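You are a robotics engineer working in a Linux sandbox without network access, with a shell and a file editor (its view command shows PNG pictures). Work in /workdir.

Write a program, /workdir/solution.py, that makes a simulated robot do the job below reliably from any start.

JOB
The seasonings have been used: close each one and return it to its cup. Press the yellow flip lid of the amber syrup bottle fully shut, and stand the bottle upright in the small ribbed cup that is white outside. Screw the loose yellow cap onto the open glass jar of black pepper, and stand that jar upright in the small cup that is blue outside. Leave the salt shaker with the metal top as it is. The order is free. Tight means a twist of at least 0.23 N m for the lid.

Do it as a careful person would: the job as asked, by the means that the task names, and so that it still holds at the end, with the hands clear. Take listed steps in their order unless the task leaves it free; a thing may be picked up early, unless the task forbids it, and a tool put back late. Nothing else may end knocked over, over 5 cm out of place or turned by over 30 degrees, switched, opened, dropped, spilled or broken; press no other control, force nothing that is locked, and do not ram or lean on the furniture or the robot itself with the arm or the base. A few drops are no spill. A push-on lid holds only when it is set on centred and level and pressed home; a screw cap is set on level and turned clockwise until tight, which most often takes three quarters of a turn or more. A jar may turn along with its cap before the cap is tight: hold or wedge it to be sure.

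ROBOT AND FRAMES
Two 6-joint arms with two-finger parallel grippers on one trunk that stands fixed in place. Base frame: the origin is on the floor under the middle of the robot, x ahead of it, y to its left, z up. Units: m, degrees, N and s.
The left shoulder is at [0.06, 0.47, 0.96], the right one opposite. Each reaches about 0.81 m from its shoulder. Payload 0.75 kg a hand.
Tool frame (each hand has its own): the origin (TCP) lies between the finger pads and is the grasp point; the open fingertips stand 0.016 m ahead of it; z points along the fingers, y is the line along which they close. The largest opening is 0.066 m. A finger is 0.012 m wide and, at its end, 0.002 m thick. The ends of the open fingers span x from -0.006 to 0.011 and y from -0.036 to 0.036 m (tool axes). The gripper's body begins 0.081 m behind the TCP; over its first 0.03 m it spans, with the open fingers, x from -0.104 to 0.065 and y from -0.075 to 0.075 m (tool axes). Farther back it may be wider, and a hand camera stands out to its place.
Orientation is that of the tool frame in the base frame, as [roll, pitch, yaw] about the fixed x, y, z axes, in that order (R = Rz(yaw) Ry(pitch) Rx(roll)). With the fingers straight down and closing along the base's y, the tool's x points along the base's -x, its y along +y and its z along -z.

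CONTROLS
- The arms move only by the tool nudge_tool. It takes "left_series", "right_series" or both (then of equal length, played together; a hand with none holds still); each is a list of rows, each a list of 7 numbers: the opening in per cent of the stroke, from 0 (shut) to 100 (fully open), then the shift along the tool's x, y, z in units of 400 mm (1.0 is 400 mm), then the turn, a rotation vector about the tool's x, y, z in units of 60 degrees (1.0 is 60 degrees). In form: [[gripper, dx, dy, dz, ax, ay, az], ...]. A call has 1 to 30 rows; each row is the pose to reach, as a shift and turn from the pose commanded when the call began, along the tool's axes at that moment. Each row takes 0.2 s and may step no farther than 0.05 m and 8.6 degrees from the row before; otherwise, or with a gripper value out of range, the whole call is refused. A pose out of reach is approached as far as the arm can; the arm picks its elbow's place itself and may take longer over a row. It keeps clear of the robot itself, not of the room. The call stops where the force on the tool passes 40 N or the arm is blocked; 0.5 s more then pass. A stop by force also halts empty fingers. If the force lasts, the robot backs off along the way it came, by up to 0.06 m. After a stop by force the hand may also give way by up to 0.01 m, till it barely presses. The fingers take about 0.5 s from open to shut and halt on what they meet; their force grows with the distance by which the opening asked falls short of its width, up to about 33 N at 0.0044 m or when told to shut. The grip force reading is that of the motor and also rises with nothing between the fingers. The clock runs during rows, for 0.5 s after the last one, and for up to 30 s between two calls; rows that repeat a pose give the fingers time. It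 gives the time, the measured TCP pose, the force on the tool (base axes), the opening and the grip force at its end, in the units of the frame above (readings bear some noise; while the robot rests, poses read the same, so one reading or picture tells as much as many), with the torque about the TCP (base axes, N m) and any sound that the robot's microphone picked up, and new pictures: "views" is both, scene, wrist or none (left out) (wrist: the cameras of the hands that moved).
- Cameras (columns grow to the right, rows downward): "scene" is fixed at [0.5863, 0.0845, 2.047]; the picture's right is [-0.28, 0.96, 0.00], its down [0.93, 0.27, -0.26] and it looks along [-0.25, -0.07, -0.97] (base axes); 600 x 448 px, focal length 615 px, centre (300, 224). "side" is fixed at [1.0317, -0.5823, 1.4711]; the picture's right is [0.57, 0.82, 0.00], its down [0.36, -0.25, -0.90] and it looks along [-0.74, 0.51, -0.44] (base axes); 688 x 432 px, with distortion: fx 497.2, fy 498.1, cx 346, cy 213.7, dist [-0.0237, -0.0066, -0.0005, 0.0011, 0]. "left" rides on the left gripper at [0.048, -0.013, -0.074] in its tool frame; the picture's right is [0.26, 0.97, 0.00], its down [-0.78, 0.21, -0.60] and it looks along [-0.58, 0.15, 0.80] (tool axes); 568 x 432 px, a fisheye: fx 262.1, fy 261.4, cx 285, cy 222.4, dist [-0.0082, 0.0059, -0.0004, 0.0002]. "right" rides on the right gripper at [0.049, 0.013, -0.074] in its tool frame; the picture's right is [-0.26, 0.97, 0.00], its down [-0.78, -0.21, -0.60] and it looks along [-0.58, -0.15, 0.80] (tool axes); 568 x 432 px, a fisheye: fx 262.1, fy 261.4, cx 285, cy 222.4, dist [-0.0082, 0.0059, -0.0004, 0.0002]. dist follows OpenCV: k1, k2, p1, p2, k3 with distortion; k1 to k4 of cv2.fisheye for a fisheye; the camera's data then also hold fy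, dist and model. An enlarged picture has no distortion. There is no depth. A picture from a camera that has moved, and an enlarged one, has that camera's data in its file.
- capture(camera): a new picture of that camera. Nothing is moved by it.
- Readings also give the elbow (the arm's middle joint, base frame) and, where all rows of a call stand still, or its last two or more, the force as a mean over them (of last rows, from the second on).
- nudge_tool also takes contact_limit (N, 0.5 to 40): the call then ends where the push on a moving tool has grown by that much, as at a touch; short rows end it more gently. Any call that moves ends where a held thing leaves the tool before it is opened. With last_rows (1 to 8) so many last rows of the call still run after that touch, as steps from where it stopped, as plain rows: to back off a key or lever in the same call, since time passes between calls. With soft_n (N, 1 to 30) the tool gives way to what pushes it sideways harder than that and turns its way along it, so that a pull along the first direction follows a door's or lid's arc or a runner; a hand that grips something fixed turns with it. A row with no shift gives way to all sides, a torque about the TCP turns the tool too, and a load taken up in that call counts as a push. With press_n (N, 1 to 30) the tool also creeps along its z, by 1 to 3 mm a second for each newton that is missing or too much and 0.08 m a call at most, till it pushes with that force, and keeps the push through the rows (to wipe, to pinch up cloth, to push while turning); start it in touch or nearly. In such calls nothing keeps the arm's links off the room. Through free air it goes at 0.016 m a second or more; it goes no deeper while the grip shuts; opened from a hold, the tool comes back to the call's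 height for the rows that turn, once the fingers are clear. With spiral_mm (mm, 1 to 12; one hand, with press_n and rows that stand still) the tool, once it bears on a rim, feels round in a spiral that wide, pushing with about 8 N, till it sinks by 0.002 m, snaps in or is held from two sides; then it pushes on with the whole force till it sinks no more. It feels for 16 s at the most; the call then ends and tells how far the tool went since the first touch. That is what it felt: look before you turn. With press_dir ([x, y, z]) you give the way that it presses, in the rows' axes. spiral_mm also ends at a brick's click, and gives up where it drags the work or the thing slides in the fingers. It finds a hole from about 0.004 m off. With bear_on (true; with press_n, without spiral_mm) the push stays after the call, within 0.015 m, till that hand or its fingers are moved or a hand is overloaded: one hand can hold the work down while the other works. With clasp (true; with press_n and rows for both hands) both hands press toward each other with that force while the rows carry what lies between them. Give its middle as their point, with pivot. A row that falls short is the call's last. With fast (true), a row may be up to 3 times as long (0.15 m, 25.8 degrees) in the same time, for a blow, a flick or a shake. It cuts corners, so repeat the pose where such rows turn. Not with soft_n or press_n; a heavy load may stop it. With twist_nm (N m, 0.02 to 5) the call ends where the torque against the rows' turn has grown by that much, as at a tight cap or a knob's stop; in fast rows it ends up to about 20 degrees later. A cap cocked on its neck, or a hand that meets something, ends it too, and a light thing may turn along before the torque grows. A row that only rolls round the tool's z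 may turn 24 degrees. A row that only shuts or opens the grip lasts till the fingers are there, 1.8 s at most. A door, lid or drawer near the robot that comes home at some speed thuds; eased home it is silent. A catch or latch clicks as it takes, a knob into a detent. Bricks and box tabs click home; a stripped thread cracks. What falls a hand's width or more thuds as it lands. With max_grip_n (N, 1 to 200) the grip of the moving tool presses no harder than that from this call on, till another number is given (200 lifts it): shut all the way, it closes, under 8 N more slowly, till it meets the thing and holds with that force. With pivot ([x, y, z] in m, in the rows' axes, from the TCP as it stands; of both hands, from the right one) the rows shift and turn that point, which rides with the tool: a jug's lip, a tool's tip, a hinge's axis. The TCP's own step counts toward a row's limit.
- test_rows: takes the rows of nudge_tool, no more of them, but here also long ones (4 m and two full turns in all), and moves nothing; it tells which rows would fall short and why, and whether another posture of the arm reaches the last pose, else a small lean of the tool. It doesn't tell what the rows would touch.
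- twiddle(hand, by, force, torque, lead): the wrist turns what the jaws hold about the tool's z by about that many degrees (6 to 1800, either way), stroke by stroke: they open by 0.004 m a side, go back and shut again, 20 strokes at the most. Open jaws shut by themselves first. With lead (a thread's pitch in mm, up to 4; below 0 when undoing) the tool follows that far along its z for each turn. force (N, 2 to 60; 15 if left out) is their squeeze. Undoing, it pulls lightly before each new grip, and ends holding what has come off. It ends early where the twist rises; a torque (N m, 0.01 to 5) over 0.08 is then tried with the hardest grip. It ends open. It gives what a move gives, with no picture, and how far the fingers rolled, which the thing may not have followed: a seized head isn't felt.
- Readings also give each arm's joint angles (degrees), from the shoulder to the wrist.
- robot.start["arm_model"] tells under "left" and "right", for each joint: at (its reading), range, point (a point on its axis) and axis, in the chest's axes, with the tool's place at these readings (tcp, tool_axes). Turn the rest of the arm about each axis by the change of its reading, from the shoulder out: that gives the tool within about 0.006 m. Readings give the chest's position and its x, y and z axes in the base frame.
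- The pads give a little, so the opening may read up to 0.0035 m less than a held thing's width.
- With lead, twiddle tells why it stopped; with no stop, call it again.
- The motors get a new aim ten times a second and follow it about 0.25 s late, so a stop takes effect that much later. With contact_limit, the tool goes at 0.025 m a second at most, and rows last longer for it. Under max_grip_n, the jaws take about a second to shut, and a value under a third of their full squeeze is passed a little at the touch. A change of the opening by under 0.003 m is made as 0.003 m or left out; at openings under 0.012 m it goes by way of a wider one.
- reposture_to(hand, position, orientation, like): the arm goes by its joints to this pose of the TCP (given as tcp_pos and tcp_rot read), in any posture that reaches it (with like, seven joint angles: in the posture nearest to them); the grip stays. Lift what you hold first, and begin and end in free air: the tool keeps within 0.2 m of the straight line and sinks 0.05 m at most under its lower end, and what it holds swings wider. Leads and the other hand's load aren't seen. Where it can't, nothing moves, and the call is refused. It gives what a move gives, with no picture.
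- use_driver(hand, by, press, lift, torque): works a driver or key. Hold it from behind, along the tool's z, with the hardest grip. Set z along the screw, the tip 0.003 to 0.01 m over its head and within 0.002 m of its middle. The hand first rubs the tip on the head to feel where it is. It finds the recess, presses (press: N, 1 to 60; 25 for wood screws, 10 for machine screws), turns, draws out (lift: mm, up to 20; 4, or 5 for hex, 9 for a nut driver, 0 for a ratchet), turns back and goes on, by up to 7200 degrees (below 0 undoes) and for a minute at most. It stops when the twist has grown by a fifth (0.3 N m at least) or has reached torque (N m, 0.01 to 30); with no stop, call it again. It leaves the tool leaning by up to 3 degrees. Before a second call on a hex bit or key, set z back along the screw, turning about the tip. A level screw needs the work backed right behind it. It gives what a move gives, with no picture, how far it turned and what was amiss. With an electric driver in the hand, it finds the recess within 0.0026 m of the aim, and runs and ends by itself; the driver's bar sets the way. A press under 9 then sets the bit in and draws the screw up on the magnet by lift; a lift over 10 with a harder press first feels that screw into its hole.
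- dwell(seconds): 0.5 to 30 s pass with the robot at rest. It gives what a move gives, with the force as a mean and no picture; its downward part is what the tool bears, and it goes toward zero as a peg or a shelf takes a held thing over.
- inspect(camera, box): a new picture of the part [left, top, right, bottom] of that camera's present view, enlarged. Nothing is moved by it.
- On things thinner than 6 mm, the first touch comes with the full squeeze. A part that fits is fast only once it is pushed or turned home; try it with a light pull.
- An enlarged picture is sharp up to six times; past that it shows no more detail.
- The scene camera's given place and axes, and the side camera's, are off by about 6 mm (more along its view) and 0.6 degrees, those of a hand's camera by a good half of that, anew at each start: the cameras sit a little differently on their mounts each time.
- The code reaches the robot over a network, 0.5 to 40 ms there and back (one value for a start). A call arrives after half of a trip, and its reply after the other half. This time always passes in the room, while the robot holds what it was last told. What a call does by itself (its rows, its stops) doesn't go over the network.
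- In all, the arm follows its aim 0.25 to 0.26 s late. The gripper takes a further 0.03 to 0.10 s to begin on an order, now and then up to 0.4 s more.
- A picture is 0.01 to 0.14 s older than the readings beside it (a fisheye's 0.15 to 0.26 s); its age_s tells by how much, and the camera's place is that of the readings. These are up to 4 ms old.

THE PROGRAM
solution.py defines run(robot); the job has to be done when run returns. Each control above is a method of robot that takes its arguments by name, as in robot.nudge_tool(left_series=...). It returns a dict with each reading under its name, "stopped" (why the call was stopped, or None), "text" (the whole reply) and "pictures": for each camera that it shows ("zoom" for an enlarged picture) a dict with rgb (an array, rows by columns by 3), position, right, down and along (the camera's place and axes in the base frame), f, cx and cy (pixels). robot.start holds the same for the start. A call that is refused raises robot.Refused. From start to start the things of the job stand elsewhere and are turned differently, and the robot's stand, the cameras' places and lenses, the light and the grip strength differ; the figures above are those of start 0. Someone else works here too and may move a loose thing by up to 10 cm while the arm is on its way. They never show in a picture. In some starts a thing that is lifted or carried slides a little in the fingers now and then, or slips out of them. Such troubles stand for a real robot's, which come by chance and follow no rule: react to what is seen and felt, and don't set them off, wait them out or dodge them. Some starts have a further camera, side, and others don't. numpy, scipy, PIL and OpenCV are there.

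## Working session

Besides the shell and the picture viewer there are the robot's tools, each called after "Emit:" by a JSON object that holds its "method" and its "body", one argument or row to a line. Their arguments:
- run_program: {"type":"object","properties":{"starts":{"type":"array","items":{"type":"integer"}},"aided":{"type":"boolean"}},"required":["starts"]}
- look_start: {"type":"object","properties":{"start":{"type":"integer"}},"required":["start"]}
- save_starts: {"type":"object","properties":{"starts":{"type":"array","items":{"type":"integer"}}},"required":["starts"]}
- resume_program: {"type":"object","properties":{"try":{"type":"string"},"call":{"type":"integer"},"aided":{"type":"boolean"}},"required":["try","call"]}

Start 0 reads:
time: 0.0
left_tcp_pos: [0.3002, 0.4699, 1.1581]
left_tcp_rot: [179.9, -0.4, -179.9]
left_ft_force: [0.1, 0.2, 0.3]
left_moment: [-0.03, -0.01, -0.01]
left_gripper_width: 0.066
left_finger_force: 0.1
left_joint angles: [0.1, -19.3, 0.0, 90.8, -0.1, 109.0, 0.1]
left_elbow: [0.017, 0.4698, 1.2628]
right_tcp_pos: [0.3004, -0.4708, 1.1584]
right_tcp_rot: [-180.0, -0.4, 180.0]
right_ft_force: [-0.1, -1.2, -1.3]
right_moment: [-0.05, -0.05, -0.02]
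right_gripper_width: 0.066
right_finger_force: 0.0
right_joint angles: [-0.1, -19.2, 0.0, 90.7, -0.1, 108.9, -0.2]
right_elbow: [0.0169, -0.4698, 1.263]
chest position: [0.0, -0.0, 0.96]
chest axes: [[1.0, 0.0, 0.0], [0.0, 1.0, 0.0], [0.0, 0.0, 1.0]]
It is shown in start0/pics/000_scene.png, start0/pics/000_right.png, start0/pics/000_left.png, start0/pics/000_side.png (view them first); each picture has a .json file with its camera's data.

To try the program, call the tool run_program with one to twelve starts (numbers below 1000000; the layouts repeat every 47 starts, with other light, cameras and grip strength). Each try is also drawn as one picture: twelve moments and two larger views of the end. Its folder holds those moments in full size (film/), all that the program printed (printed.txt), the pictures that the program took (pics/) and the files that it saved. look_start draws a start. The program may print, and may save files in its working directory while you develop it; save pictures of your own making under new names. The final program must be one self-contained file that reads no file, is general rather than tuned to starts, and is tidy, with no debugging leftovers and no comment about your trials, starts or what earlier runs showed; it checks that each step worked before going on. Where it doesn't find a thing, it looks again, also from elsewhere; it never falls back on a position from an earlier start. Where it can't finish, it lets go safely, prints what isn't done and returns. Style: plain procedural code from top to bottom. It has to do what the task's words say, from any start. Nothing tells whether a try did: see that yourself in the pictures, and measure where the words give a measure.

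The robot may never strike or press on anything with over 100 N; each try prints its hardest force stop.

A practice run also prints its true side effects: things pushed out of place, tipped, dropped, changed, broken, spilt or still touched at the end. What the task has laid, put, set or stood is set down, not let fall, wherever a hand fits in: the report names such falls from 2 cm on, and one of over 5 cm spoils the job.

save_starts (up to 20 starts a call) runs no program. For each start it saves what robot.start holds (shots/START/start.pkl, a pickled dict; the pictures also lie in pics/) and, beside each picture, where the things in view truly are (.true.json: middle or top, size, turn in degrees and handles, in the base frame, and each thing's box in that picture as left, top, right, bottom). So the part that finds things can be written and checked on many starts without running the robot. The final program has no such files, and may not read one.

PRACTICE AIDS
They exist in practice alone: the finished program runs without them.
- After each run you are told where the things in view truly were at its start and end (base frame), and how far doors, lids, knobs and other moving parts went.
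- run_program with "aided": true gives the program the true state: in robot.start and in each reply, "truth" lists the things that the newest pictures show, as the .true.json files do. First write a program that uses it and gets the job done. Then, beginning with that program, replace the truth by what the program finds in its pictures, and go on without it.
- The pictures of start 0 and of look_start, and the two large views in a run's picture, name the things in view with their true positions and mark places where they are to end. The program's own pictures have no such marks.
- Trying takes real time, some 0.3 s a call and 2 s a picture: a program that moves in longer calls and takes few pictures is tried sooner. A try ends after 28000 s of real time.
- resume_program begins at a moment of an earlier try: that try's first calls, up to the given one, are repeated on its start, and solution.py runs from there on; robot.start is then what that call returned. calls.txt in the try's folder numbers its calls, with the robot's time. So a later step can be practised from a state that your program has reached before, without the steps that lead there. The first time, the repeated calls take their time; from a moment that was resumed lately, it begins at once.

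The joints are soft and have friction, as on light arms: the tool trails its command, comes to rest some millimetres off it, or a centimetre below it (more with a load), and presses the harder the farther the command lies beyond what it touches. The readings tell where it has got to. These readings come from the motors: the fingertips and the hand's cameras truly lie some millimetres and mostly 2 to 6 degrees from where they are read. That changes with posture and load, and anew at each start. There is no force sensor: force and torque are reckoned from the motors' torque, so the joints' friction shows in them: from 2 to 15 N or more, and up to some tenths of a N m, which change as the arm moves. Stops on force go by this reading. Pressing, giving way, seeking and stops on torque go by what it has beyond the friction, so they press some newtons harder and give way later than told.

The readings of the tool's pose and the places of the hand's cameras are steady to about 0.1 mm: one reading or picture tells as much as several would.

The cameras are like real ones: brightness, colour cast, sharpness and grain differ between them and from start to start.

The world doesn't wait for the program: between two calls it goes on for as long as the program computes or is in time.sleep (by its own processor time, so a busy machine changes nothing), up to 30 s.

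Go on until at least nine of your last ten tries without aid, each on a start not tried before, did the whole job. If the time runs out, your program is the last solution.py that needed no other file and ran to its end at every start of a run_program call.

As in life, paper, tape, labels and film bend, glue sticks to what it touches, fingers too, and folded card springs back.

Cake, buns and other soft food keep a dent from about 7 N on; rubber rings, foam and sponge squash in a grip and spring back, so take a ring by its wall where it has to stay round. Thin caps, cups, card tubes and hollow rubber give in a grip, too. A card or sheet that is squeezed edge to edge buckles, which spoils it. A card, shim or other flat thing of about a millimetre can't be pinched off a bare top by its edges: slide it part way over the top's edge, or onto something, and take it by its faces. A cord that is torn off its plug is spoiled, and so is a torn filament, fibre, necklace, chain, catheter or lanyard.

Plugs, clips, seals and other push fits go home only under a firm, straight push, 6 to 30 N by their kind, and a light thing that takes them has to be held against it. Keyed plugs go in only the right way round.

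```bash
cd /workdir; ls -laR . | head -50; cat start0/pics/*.json; nproc; free -g; python3 -c "import sys, numpy, scipy, cv2, PIL; print(sys.version, numpy.__version__, scipy.__version__, cv2.__version__, PIL.__version__)"
```

```text
.:
total 16
drwxr-xr-x  4 agent agent 4096 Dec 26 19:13 .
drwxr-xr-x 22 root  root  4096 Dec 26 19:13 ..
drwxr-xr-x  2 agent agent 4096 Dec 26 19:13 pics
drwxr-xr-x  3 agent agent 4096 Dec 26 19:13 start0

./pics:
total 8
drwxr-xr-x 2 agent agent 4096 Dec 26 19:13 .
drwxr-xr-x 4 agent agent 4096 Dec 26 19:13 ..

./start0:
total 12
drwxr-xr-x 3 agent agent 4096 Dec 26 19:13 .
drwxr-xr-x 4 agent agent 4096 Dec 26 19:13 ..
drwxr-xr-x 2 agent agent 4096 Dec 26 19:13 pics

./start0/pics:
total 1368
drwxr-xr-x 2 agent agent   4096 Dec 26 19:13 .
drwxr-xr-x 3 agent agent   4096 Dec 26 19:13 ..
-rw-r--r-- 1 agent agent    273 Jan  1  1970 000_left.json
-rw-r--r-- 1 agent agent 369503 Jan  1  1970 000_left.png
-rw-r--r-- 1 agent agent    277 Jan  1  1970 000_right.json
-rw-r--r-- 1 agent agent 293614 Jan  1  1970 000_right.png
-rw-r--r-- 1 agent agent    196 Jan  1  1970 000_scene.json
-rw-r--r-- 1 agent agent 309433 Jan  1  1970 000_scene.png
-rw-r--r-- 1 agent agent    278 Jan  1  1970 000_side.json
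-rw-r--r-- 1 agent agent 394849 Jan  1  1970 000_side.png
{"position": [0.2525, 0.4569, 1.2321], "right": [-0.256, 0.9666, 0.0056], "down": [0.781, 0.2035, 0.5903], "along": [0.5696, 0.1555, -0.8072], "f": 262.1, "cx": 285.0, "cy": 222.4, "fy": 261.4, "dist": [-0.0082, 0.0059, -0.0004, 0.0002], "model": "fisheye", "age_s": 0.223}{"position": [0.2524, -0.4569, 1.2331], "right": [0.2579, 0.9662, -0.0017], "down": [0.7797, -0.2071, 0.591], "along": [0.5706, -0.1537, -0.8067], "f": 262.1, "cx": 285.0, "cy": 222.4, "fy": 261.4, "dist": [-0.0082, 0.0059, -0.0004, 0.0002], "model": "fisheye", "age_s": 0.176}{"position": [0.5863, 0.0845, 2.047], "right": [-0.2822, 0.9594, 0.0], "down": [0.9264, 0.2725, -0.2598], "along": [-0.2492, -0.0733, -0.9657], "f": 615.4, "cx": 300.0, "cy": 224.0, "age_s": 0.05}{"position": [1.0317, -0.5823, 1.4711], "right": [0.5668, 0.8239, 0.0], "down": [0.3612, -0.2484, -0.8988], "along": [-0.7405, 0.5094, -0.4384], "f": 497.2, "cx": 346.0, "cy": 213.7, "fy": 498.1, "dist": [-0.0237, -0.0066, -0.0005, 0.0011, 0], "model": "radial", "age_s": 0.052}2
               total        used        free      shared  buff/cache   available
Mem:               3           0           3           0           0           3
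Swap:              0           0           0
3.13.15 (main, Aug  5 2026, 12:25:43) [GCC 15.3.0] 2.3.5 1.16.1 4.12.0 12.3.0
```

View /workdir/start0/pics/000_scene.png

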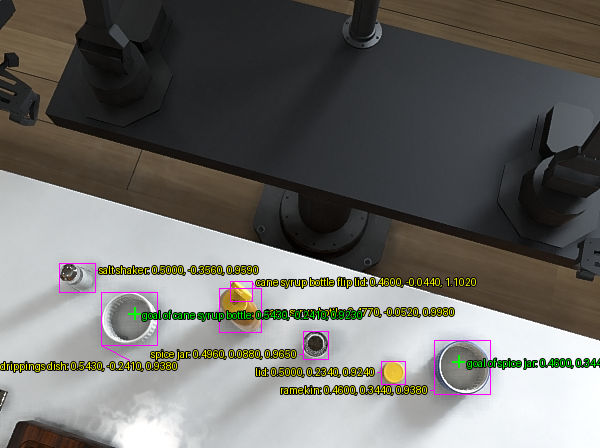

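View /workdir/start0/pics/000_right.png

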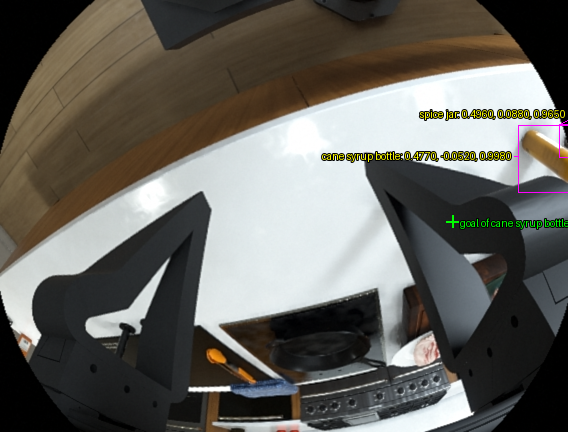

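View /workdir/start0/pics/000_left.png

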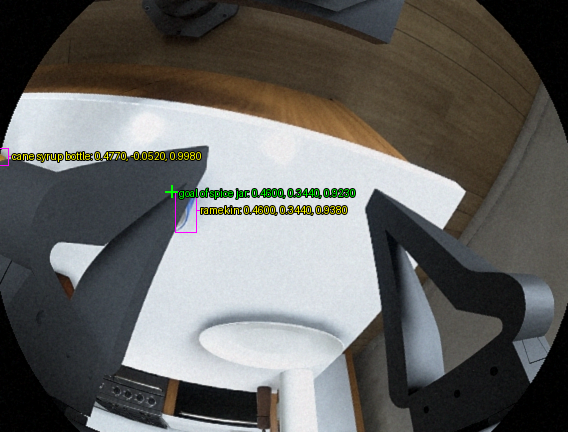

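View /workdir/start0/pics/000_side.png

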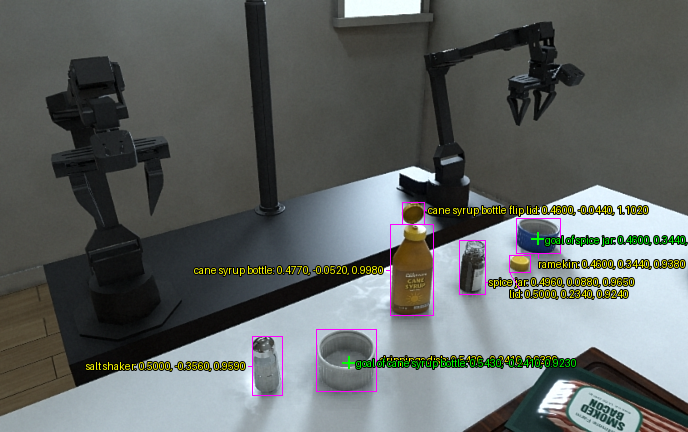

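Emit:
{"method": "save_starts", "body": {
  "starts": [0,1,2,3,4,5,6,7,8,9,10,11,12,13,14,15,16,17,18,19]
}}

```text
shots/0: start.pkl, pics/000_scene.true.json, pics/000_right.true.json, pics/000_left.true.json, pics/000_side.true.json
shots/1: start.pkl, pics/000_scene.true.json, pics/000_right.true.json, pics/000_left.true.json, pics/000_side.true.json
shots/2: start.pkl, pics/000_scene.true.json, pics/000_right.true.json, pics/000_left.true.json, pics/000_side.true.json
shots/3: start.pkl, pics/000_scene.true.json, pics/000_right.true.json, pics/000_left.true.json, pics/000_side.true.json
shots/4: start.pkl, pics/000_scene.true.json, pics/000_right.true.json, pics/000_left.true.json, pics/000_side.true.json
shots/5: start.pkl, pics/000_scene.true.json, pics/000_right.true.json, pics/000_left.true.json, pics/000_side.true.json
shots/6: start.pkl, pics/000_scene.true.json, pics/000_right.true.json, pics/000_left.true.json, pics/000_side.true.json
shots/7: start.pkl, pics/000_scene.true.json, pics/000_right.true.json, pics/000_left.true.json, pics/000_side.true.json
shots/8: start.pkl, pics/000_scene.true.json, pics/000_right.true.json, pics/000_left.true.json, pics/000_side.true.json
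shots/9: start.pkl, pics/000_scene.true.json, pics/000_right.true.json, pics/000_left.true.json, pics/000_side.true.json
shots/10: start.pkl, pics/000_scene.true.json, pics/000_right.true.json, pics/000_left.true.json, pics/000_side.true.json
shots/11: start.pkl, pics/000_scene.true.json, pics/000_right.true.json, pics/000_left.true.json, pics/000_side.true.json
shots/12: start.pkl, pics/000_scene.true.json, pics/000_right.true.json, pics/000_left.true.json, pics/000_side.true.json
shots/13: start.pkl, pics/000_scene.true.json, pics/000_right.true.json, pics/000_left.true.json, pics/000_side.true.json
shots/14: start.pkl, pics/000_scene.true.json, pics/000_right.true.json, pics/000_left.true.json, pics/000_side.true.json
shots/15: start.pkl, pics/000_scene.true.json, pics/000_right.true.json, pics/000_left.true.json, pics/000_side.true.json
shots/16: start.pkl, pics/000_scene.true.json, pics/000_right.true.json, pics/000_left.true.json, pics/000_side.true.json
shots/17: start.pkl, pics/000_scene.true.json, pics/000_right.true.json, pics/000_left.true.json, pics/000_side.true.json
shots/18: start.pkl, pics/000_scene.true.json, pics/000_right.true.json, pics/000_left.true.json, pics/000_side.true.json
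shots/19: start.pkl, pics/000_scene.true.json, pics/000_right.true.json, pics/000_left.true.json, pics/000_side.true.json
```

```bash
cd /workdir; ls shots/0 shots/0/pics; cat shots/0/pics/000_scene.true.json; echo; cat shots/0/pics/000_side.true.json; python3 -c "
import pickle,pprint
s=pickle.load(open('shots/0/start.pkl','rb'))
for k,v in s.items():
    if k=='pictures':
        for c,p in v.items(): print(c,{a:(b if a!='rgb' else b.shape) for a,b in p.items()})
    else: print(k,':',v)
"
```

```text
shots/0:
pics
start.pkl

shots/0/pics:
000_left.json
000_left.png
000_left.true.json
000_right.json
000_right.png
000_right.true.json
000_scene.json
000_scene.png
000_scene.true.json
000_side.json
000_side.png
000_side.true.json
{"time_s": 0.0, "things": [{"name": "cane syrup bottle flip lid", "centre": [0.46, -0.044, 1.102], "handles": [[0.466, -0.047, 1.122]], "moves": "turns", "axis": [-0.42, -0.91, 0.0], "pivot": [0.46, -0.044, 1.082], "now": 80.0, "shut_open": [0.0, 150.0], "box": [230, 281, 252, 301]}, {"name": "cane syrup bottle", "centre": [0.477, -0.052, 0.998], "size": [0.072, 0.046, 0.166], "yaw": 65.0, "tilt": 0, "foot_top_z": [0.915, 1.081], "box": [219, 288, 261, 332]}, {"name": "fat dish", "top": [0.543, -0.241, 0.923], "size": [0.058, 0.058], "yaw": -4.0}, {"name": "spice jar", "centre": [0.496, 0.088, 0.965], "size": [0.043, 0.043, 0.1], "yaw": -179.0, "tilt": 0, "foot_top_z": [0.915, 1.015], "box": [303, 331, 328, 359]}, {"name": "ramekin", "top": [0.46, 0.344, 0.923], "size": [0.058, 0.058], "yaw": -90.0}, {"name": "ramekin", "centre": [0.46, 0.344, 0.938], "size": [0.09, 0.088, 0.046], "yaw": -90.0, "tilt": 0, "foot_top_z": [0.915, 0.961], "box": [434, 340, 490, 394]}, {"name": "salt shaker", "centre": [0.5, -0.356, 0.959], "size": [0.042, 0.042, 0.088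], "yaw": -90.0, "tilt": 0, "foot_top_z": [0.915, 1.003], "box": [59, 263, 95, 292]}, {"name": "lid", "centre": [0.5, 0.234, 0.924], "size": [0.039, 0.039, 0.018], "yaw": -90.0, "tilt": 0, "foot_top_z": [0.915, 0.933], "box": [381, 361, 405, 384]}, {"name": "drippings dish", "centre": [0.543, -0.241, 0.938], "size": [0.09, 0.088, 0.046], "yaw": -4.0, "tilt": 0, "foot_top_z": [0.915, 0.961], "box": [101, 292, 157, 345]}]}
{"time_s": 0.0, "things": [{"name": "cane syrup bottle flip lid", "centre": [0.46, -0.044, 1.102], "handles": [[0.466, -0.047, 1.122]], "moves": "turns", "axis": [-0.42, -0.91, 0.0], "pivot": [0.46, -0.044, 1.082], "now": 80.0, "shut_open": [0.0, 150.0], "box": [402, 202, 424, 224]}, {"name": "cane syrup bottle", "centre": [0.477, -0.052, 0.998], "size": [0.072, 0.046, 0.166], "yaw": 65.0, "tilt": 0, "foot_top_z": [0.915, 1.081], "box": [390, 224, 433, 315]}, {"name": "fat dish", "top": [0.543, -0.241, 0.923], "size": [0.058, 0.058], "yaw": -4.0}, {"name": "spice jar", "centre": [0.496, 0.088, 0.965], "size": [0.043, 0.043, 0.1], "yaw": -179.0, "tilt": 0, "foot_top_z": [0.915, 1.015], "box": [459, 240, 485, 294]}, {"name": "ramekin", "top": [0.46, 0.344, 0.923], "size": [0.058, 0.058], "yaw": -90.0}, {"name": "ramekin", "centre": [0.46, 0.344, 0.938], "size": [0.09, 0.088, 0.046], "yaw": -90.0, "tilt": 0, "foot_top_z": [0.915, 0.961], "box": [516, 218, 560, 253]}, {"name": "salt shaker", "centre": [0.5, -0.356, 0.959], "size": [0.042, 0.042, 0.088], "yaw": -90.0, "tilt": 0, "foot_top_z": [0.915, 1.003], "box": [252, 336, 282, 395]}, {"name": "lid", "centre": [0.5, 0.234, 0.924], "size": [0.039, 0.039, 0.018], "yaw": -90.0, "tilt": 0, "foot_top_z": [0.915, 0.933], "box": [509, 255, 530, 272]}, {"name": "drippings dish", "centre": [0.543, -0.241, 0.938], "size":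 [0.09, 0.088, 0.046], "yaw": -4.0, "tilt": 0, "foot_top_z": [0.915, 0.961], "box": [316, 329, 376, 391]}]}stopped : None
text : time: 0.0
left_tcp_pos: [0.3002, 0.4699, 1.1581]
left_tcp_rot: [179.9, -0.4, -179.9]
left_ft_force: [0.1, 0.2, 0.3]
left_moment: [-0.03, -0.01, -0.01]
left_gripper_width: 0.066
left_finger_force: 0.1
left_joint angles: [0.1, -19.3, 0.0, 90.8, -0.1, 109.0, 0.1]
left_elbow: [0.017, 0.4698, 1.2628]
right_tcp_pos: [0.3004, -0.4708, 1.1584]
right_tcp_rot: [-180.0, -0.4, 180.0]
right_ft_force: [-0.1, -1.2, -1.3]
right_moment: [-0.05, -0.05, -0.02]
right_gripper_width: 0.066
right_finger_force: 0.0
right_joint angles: [-0.1, -19.2, 0.0, 90.7, -0.1, 108.9, -0.2]
right_elbow: [0.0169, -0.4698, 1.263]
chest position: [0.0, -0.0, 0.96]
chest axes: [[1.0, 0.0, 0.0], [0.0, 1.0, 0.0], [0.0, 0.0, 1.0]]
time : 0.0
left_tcp_pos : [0.3002, 0.4699, 1.1581]
left_tcp_rot : [179.9, -0.4, -179.9]
left_ft_force : [0.1, 0.2, 0.3]
left_moment : [-0.03, -0.01, -0.01]
left_gripper_width : 0.066
left_finger_force : 0.1
left_joint angles : [0.1, -19.3, 0.0, 90.8, -0.1, 109.0, 0.1]
left_elbow : [0.017, 0.4698, 1.2628]
right_tcp_pos : [0.3004, -0.4708, 1.1584]
right_tcp_rot : [-180.0, -0.4, 180.0]
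right_ft_force : [-0.1, -1.2, -1.3]
right_moment : [-0.05, -0.05, -0.02]
right_gripper_width : 0.066
right_finger_force : 0.0
right_joint angles : [-0.1, -19.2, 0.0, 90.7, -0.1, 108.9, -0.2]
right_elbow : [0.0169, -0.4698, 1.263]
chest position : [0.0, -0.0, 0.96]
chest axes : [[1.0, 0.0, 0.0], [0.0, 1.0, 0.0], [0.0, 0.0, 1.0]]
scene {'position': array([0.5863, 0.0845, 2.047 ]), 'right': array([-0.2822,  0.9594,  0.    ]), 'down': array([ 0.9264,  0.2725, -0.2598]), 'along': array([-0.2492, -0.0733, -0.9657]), 'f': 615.4, 'cx': 300.0, 'cy': 224.0, 'age_s': 0.05, 'rgb': (448, 600, 3)}
right {'position': array([ 0.2524, -0.4569,  1.2331]), 'right': array([ 0.2579,  0.9662, -0.0017]), 'down': array([ 0.7797, -0.2071,  0.591 ]), 'along': array([ 0.5706, -0.1537, -0.8067]), 'f': 262.1, 'cx': 285.0, 'cy': 222.4, 'fy': 261.4, 'dist': array([-0.0082,  0.0059, -0.0004,  0.0002]), 'model': 'fisheye', 'age_s': 0.176, 'rgb': (432, 568, 3)}
left {'position': array([0.2525, 0.4569, 1.2321]), 'right': array([-0.256 ,  0.9666,  0.0056]), 'down': array([0.781 , 0.2035, 0.5903]), 'along': array([ 0.5696,  0.1555, -0.8072]), 'f': 262.1, 'cx': 285.0, 'cy': 222.4, 'fy': 261.4, 'dist': array([-0.0082,  0.0059, -0.0004,  0.0002]), 'model': 'fisheye', 'age_s': 0.223, 'rgb': (432, 568, 3)}
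side {'position': array([ 1.0317, -0.5823,  1.4711]), 'right': array([0.5668, 0.8239, 0.    ]), 'down': array([ 0.3612, -0.2484, -0.8988]), 'along': array([-0.7405,  0.5094, -0.4384]), 'f': 497.2, 'cx': 346.0, 'cy': 213.7, 'fy': 498.1, 'dist': array([-0.0237, -0.0066, -0.0005,  0.0011,  0.    ]), 'model': 'radial', 'age_s': 0.052, 'rgb': (432, 688, 3)}
arm_model : {'left': {'at': [0.13, -19.27, 0.0, 90.8, -0.12, 108.95, 0.14], 'range': [[-175.0, 175.0], [-104.0, 70.0], [0.0, 0.0], [2.0, 178.0], [-175.0, 175.0], [-105.0, 126.0], [-175.0, 175.0]], 'point': [[0.06, 0.47, -0.0481], [0.06, 0.47, 0.0], [0.06, 0.47, 0.0], [0.0172, 0.4701, 0.3028], [0.2069, 0.4697, 0.3662], [0.3018, 0.4695, 0.3979], [0.3009, 0.4697, 0.2931]], 'axis': [[0.0, 0.0, -1.0], [0.0022, 1.0, 0.0], [0.0, 0.0, 0.0], [0.0022, 1.0, 0.0], [-0.9485, 0.0021, -0.3167], [0.0015, 1.0, 0.002], [0.0085, -0.002, 1.0]], 'slides': [False, False, False, False, False, False, False], 'tcp': [0.3001, 0.4699, 0.1981], 'tool_axes': [[-1.0, -0.0017, 0.0077], [-0.0017, 1.0, 0.0021], [-0.0077, 0.002, -1.0]]}, 'right': {'at': [-0.12, -19.24, 0.0, 90.72, -0.05, 108.92, -0.17], 'range': [[-175.0, 175.0], [-104.0, 70.0], [0.0, 0.0], [2.0, 178.0], [-175.0, 175.0], [-105.0, 126.0], [-175.0, 175.0]], 'point': [[0.06, -0.47, -0.048], [0.06, -0.47, 0.0], [0.06, -0.47, 0.0], [0.0174, -0.4699, 0.3029], [0.207, -0.4703, 0.3664], [0.3018, -0.4705, 0.3982], [0.3011, -0.4706, 0.2934]], 'axis': [[0.0, 0.0, 1.0], [0.0021, 1.0, 0.0], [0.0, 0.0, 0.0], [0.0021, 1.0, 0.0], [0.9482, -0.002, 0.3177], [0.0024, 1.0, -0.0008], [-0.007, -0.0008, -1.0]], 'slides': [False, False, False, False, False, False, False], 'tcp': [0.3005, -0.4707, 0.1984], 'tool_axes': [[-1.0, 0.0003, 0.0062], [0.0003, 1.0, -0.0008], [-0.0062, -0.0008, -1.0]]}}
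```

Emit:
{"method": "save_starts", "body": {
  "starts": [20,21,22,23,24,25,26,27,28,29,30,31,32,33,34,35,36,37,38,39]
}}

```text
shots/20: start.pkl, pics/000_scene.true.json, pics/000_right.true.json, pics/000_left.true.json, pics/000_side.true.json
shots/21: start.pkl, pics/000_scene.true.json, pics/000_right.true.json, pics/000_left.true.json, pics/000_side.true.json
shots/22: start.pkl, pics/000_scene.true.json, pics/000_right.true.json, pics/000_left.true.json, pics/000_side.true.json
shots/23: start.pkl, pics/000_scene.true.json, pics/000_right.true.json, pics/000_left.true.json, pics/000_side.true.json
shots/24: start.pkl, pics/000_scene.true.json, pics/000_right.true.json, pics/000_left.true.json, pics/000_side.true.json
shots/25: start.pkl, pics/000_scene.true.json, pics/000_right.true.json, pics/000_left.true.json, pics/000_side.true.json
shots/26: start.pkl, pics/000_scene.true.json, pics/000_right.true.json, pics/000_left.true.json, pics/000_side.true.json
shots/27: start.pkl, pics/000_scene.true.json, pics/000_right.true.json, pics/000_left.true.json, pics/000_side.true.json
shots/28: start.pkl, pics/000_scene.true.json, pics/000_right.true.json, pics/000_left.true.json, pics/000_side.true.json
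shots/29: start.pkl, pics/000_scene.true.json, pics/000_right.true.json, pics/000_left.true.json, pics/000_side.true.json
shots/30: start.pkl, pics/000_scene.true.json, pics/000_right.true.json, pics/000_left.true.json, pics/000_side.true.json
shots/31: start.pkl, pics/000_scene.true.json, pics/000_right.true.json, pics/000_left.true.json, pics/000_side.true.json
shots/32: start.pkl, pics/000_scene.true.json, pics/000_right.true.json, pics/000_left.true.json, pics/000_side.true.json
shots/33: start.pkl, pics/000_scene.true.json, pics/000_right.true.json, pics/000_left.true.json, pics/000_side.true.json
shots/34: start.pkl, pics/000_scene.true.json, pics/000_right.true.json, pics/000_left.true.json, pics/000_side.true.json
shots/35: start.pkl, pics/000_scene.true.json, pics/000_right.true.json, pics/000_left.true.json, pics/000_side.true.json
shots/36: start.pkl, pics/000_scene.true.json, pics/000_right.true.json, pics/000_left.true.json, pics/000_side.true.json
shots/37: start.pkl, pics/000_scene.true.json, pics/000_right.true.json, pics/000_left.true.json, pics/000_side.true.json
shots/38: start.pkl, pics/000_scene.true.json, pics/000_right.true.json, pics/000_left.true.json, pics/000_side.true.json
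shots/39: start.pkl, pics/000_scene.true.json, pics/000_right.true.json, pics/000_left.true.json, pics/000_side.true.json
```

Emit:
{"method": "save_starts", "body": {
  "starts": [40,41,42,43,44,45,46,47,48,49,50,51,52,53,54,55,56,57,58,59]
}}

```text
shots/40: start.pkl, pics/000_scene.true.json, pics/000_right.true.json, pics/000_left.true.json, pics/000_side.true.json
shots/41: start.pkl, pics/000_scene.true.json, pics/000_right.true.json, pics/000_left.true.json, pics/000_side.true.json
shots/42: start.pkl, pics/000_scene.true.json, pics/000_right.true.json, pics/000_left.true.json, pics/000_side.true.json
shots/43: start.pkl, pics/000_scene.true.json, pics/000_right.true.json, pics/000_left.true.json, pics/000_side.true.json
shots/44: start.pkl, pics/000_scene.true.json, pics/000_right.true.json, pics/000_left.true.json, pics/000_side.true.json
shots/45: start.pkl, pics/000_scene.true.json, pics/000_right.true.json, pics/000_left.true.json, pics/000_side.true.json
shots/46: start.pkl, pics/000_scene.true.json, pics/000_right.true.json, pics/000_left.true.json, pics/000_side.true.json
shots/47: start.pkl, pics/000_scene.true.json, pics/000_right.true.json, pics/000_left.true.json, pics/000_side.true.json
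shots/48: start.pkl, pics/000_scene.true.json, pics/000_right.true.json, pics/000_left.true.json, pics/000_side.true.json
shots/49: start.pkl, pics/000_scene.true.json, pics/000_right.true.json, pics/000_left.true.json, pics/000_side.true.json
shots/50: start.pkl, pics/000_scene.true.json, pics/000_right.true.json, pics/000_left.true.json, pics/000_side.true.json
shots/51: start.pkl, pics/000_scene.true.json, pics/000_right.true.json, pics/000_left.true.json, pics/000_side.true.json
shots/52: start.pkl, pics/000_scene.true.json, pics/000_right.true.json, pics/000_left.true.json, pics/000_side.true.json
shots/53: start.pkl, pics/000_scene.true.json, pics/000_right.true.json, pics/000_left.true.json, pics/000_side.true.json
shots/54: start.pkl, pics/000_scene.true.json, pics/000_right.true.json, pics/000_left.true.json, pics/000_side.true.json
shots/55: start.pkl, pics/000_scene.true.json, pics/000_right.true.json, pics/000_left.true.json, pics/000_side.true.json
shots/56: start.pkl, pics/000_scene.true.json, pics/000_right.true.json, pics/000_left.true.json, pics/000_side.true.json
shots/57: start.pkl, pics/000_scene.true.json, pics/000_right.true.json, pics/000_left.true.json, pics/000_side.true.json
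shots/58: start.pkl, pics/000_scene.true.json, pics/000_right.true.json, pics/000_left.true.json, pics/000_side.true.json
shots/59: start.pkl, pics/000_scene.true.json, pics/000_right.true.json, pics/000_left.true.json, pics/000_side.true.json
```

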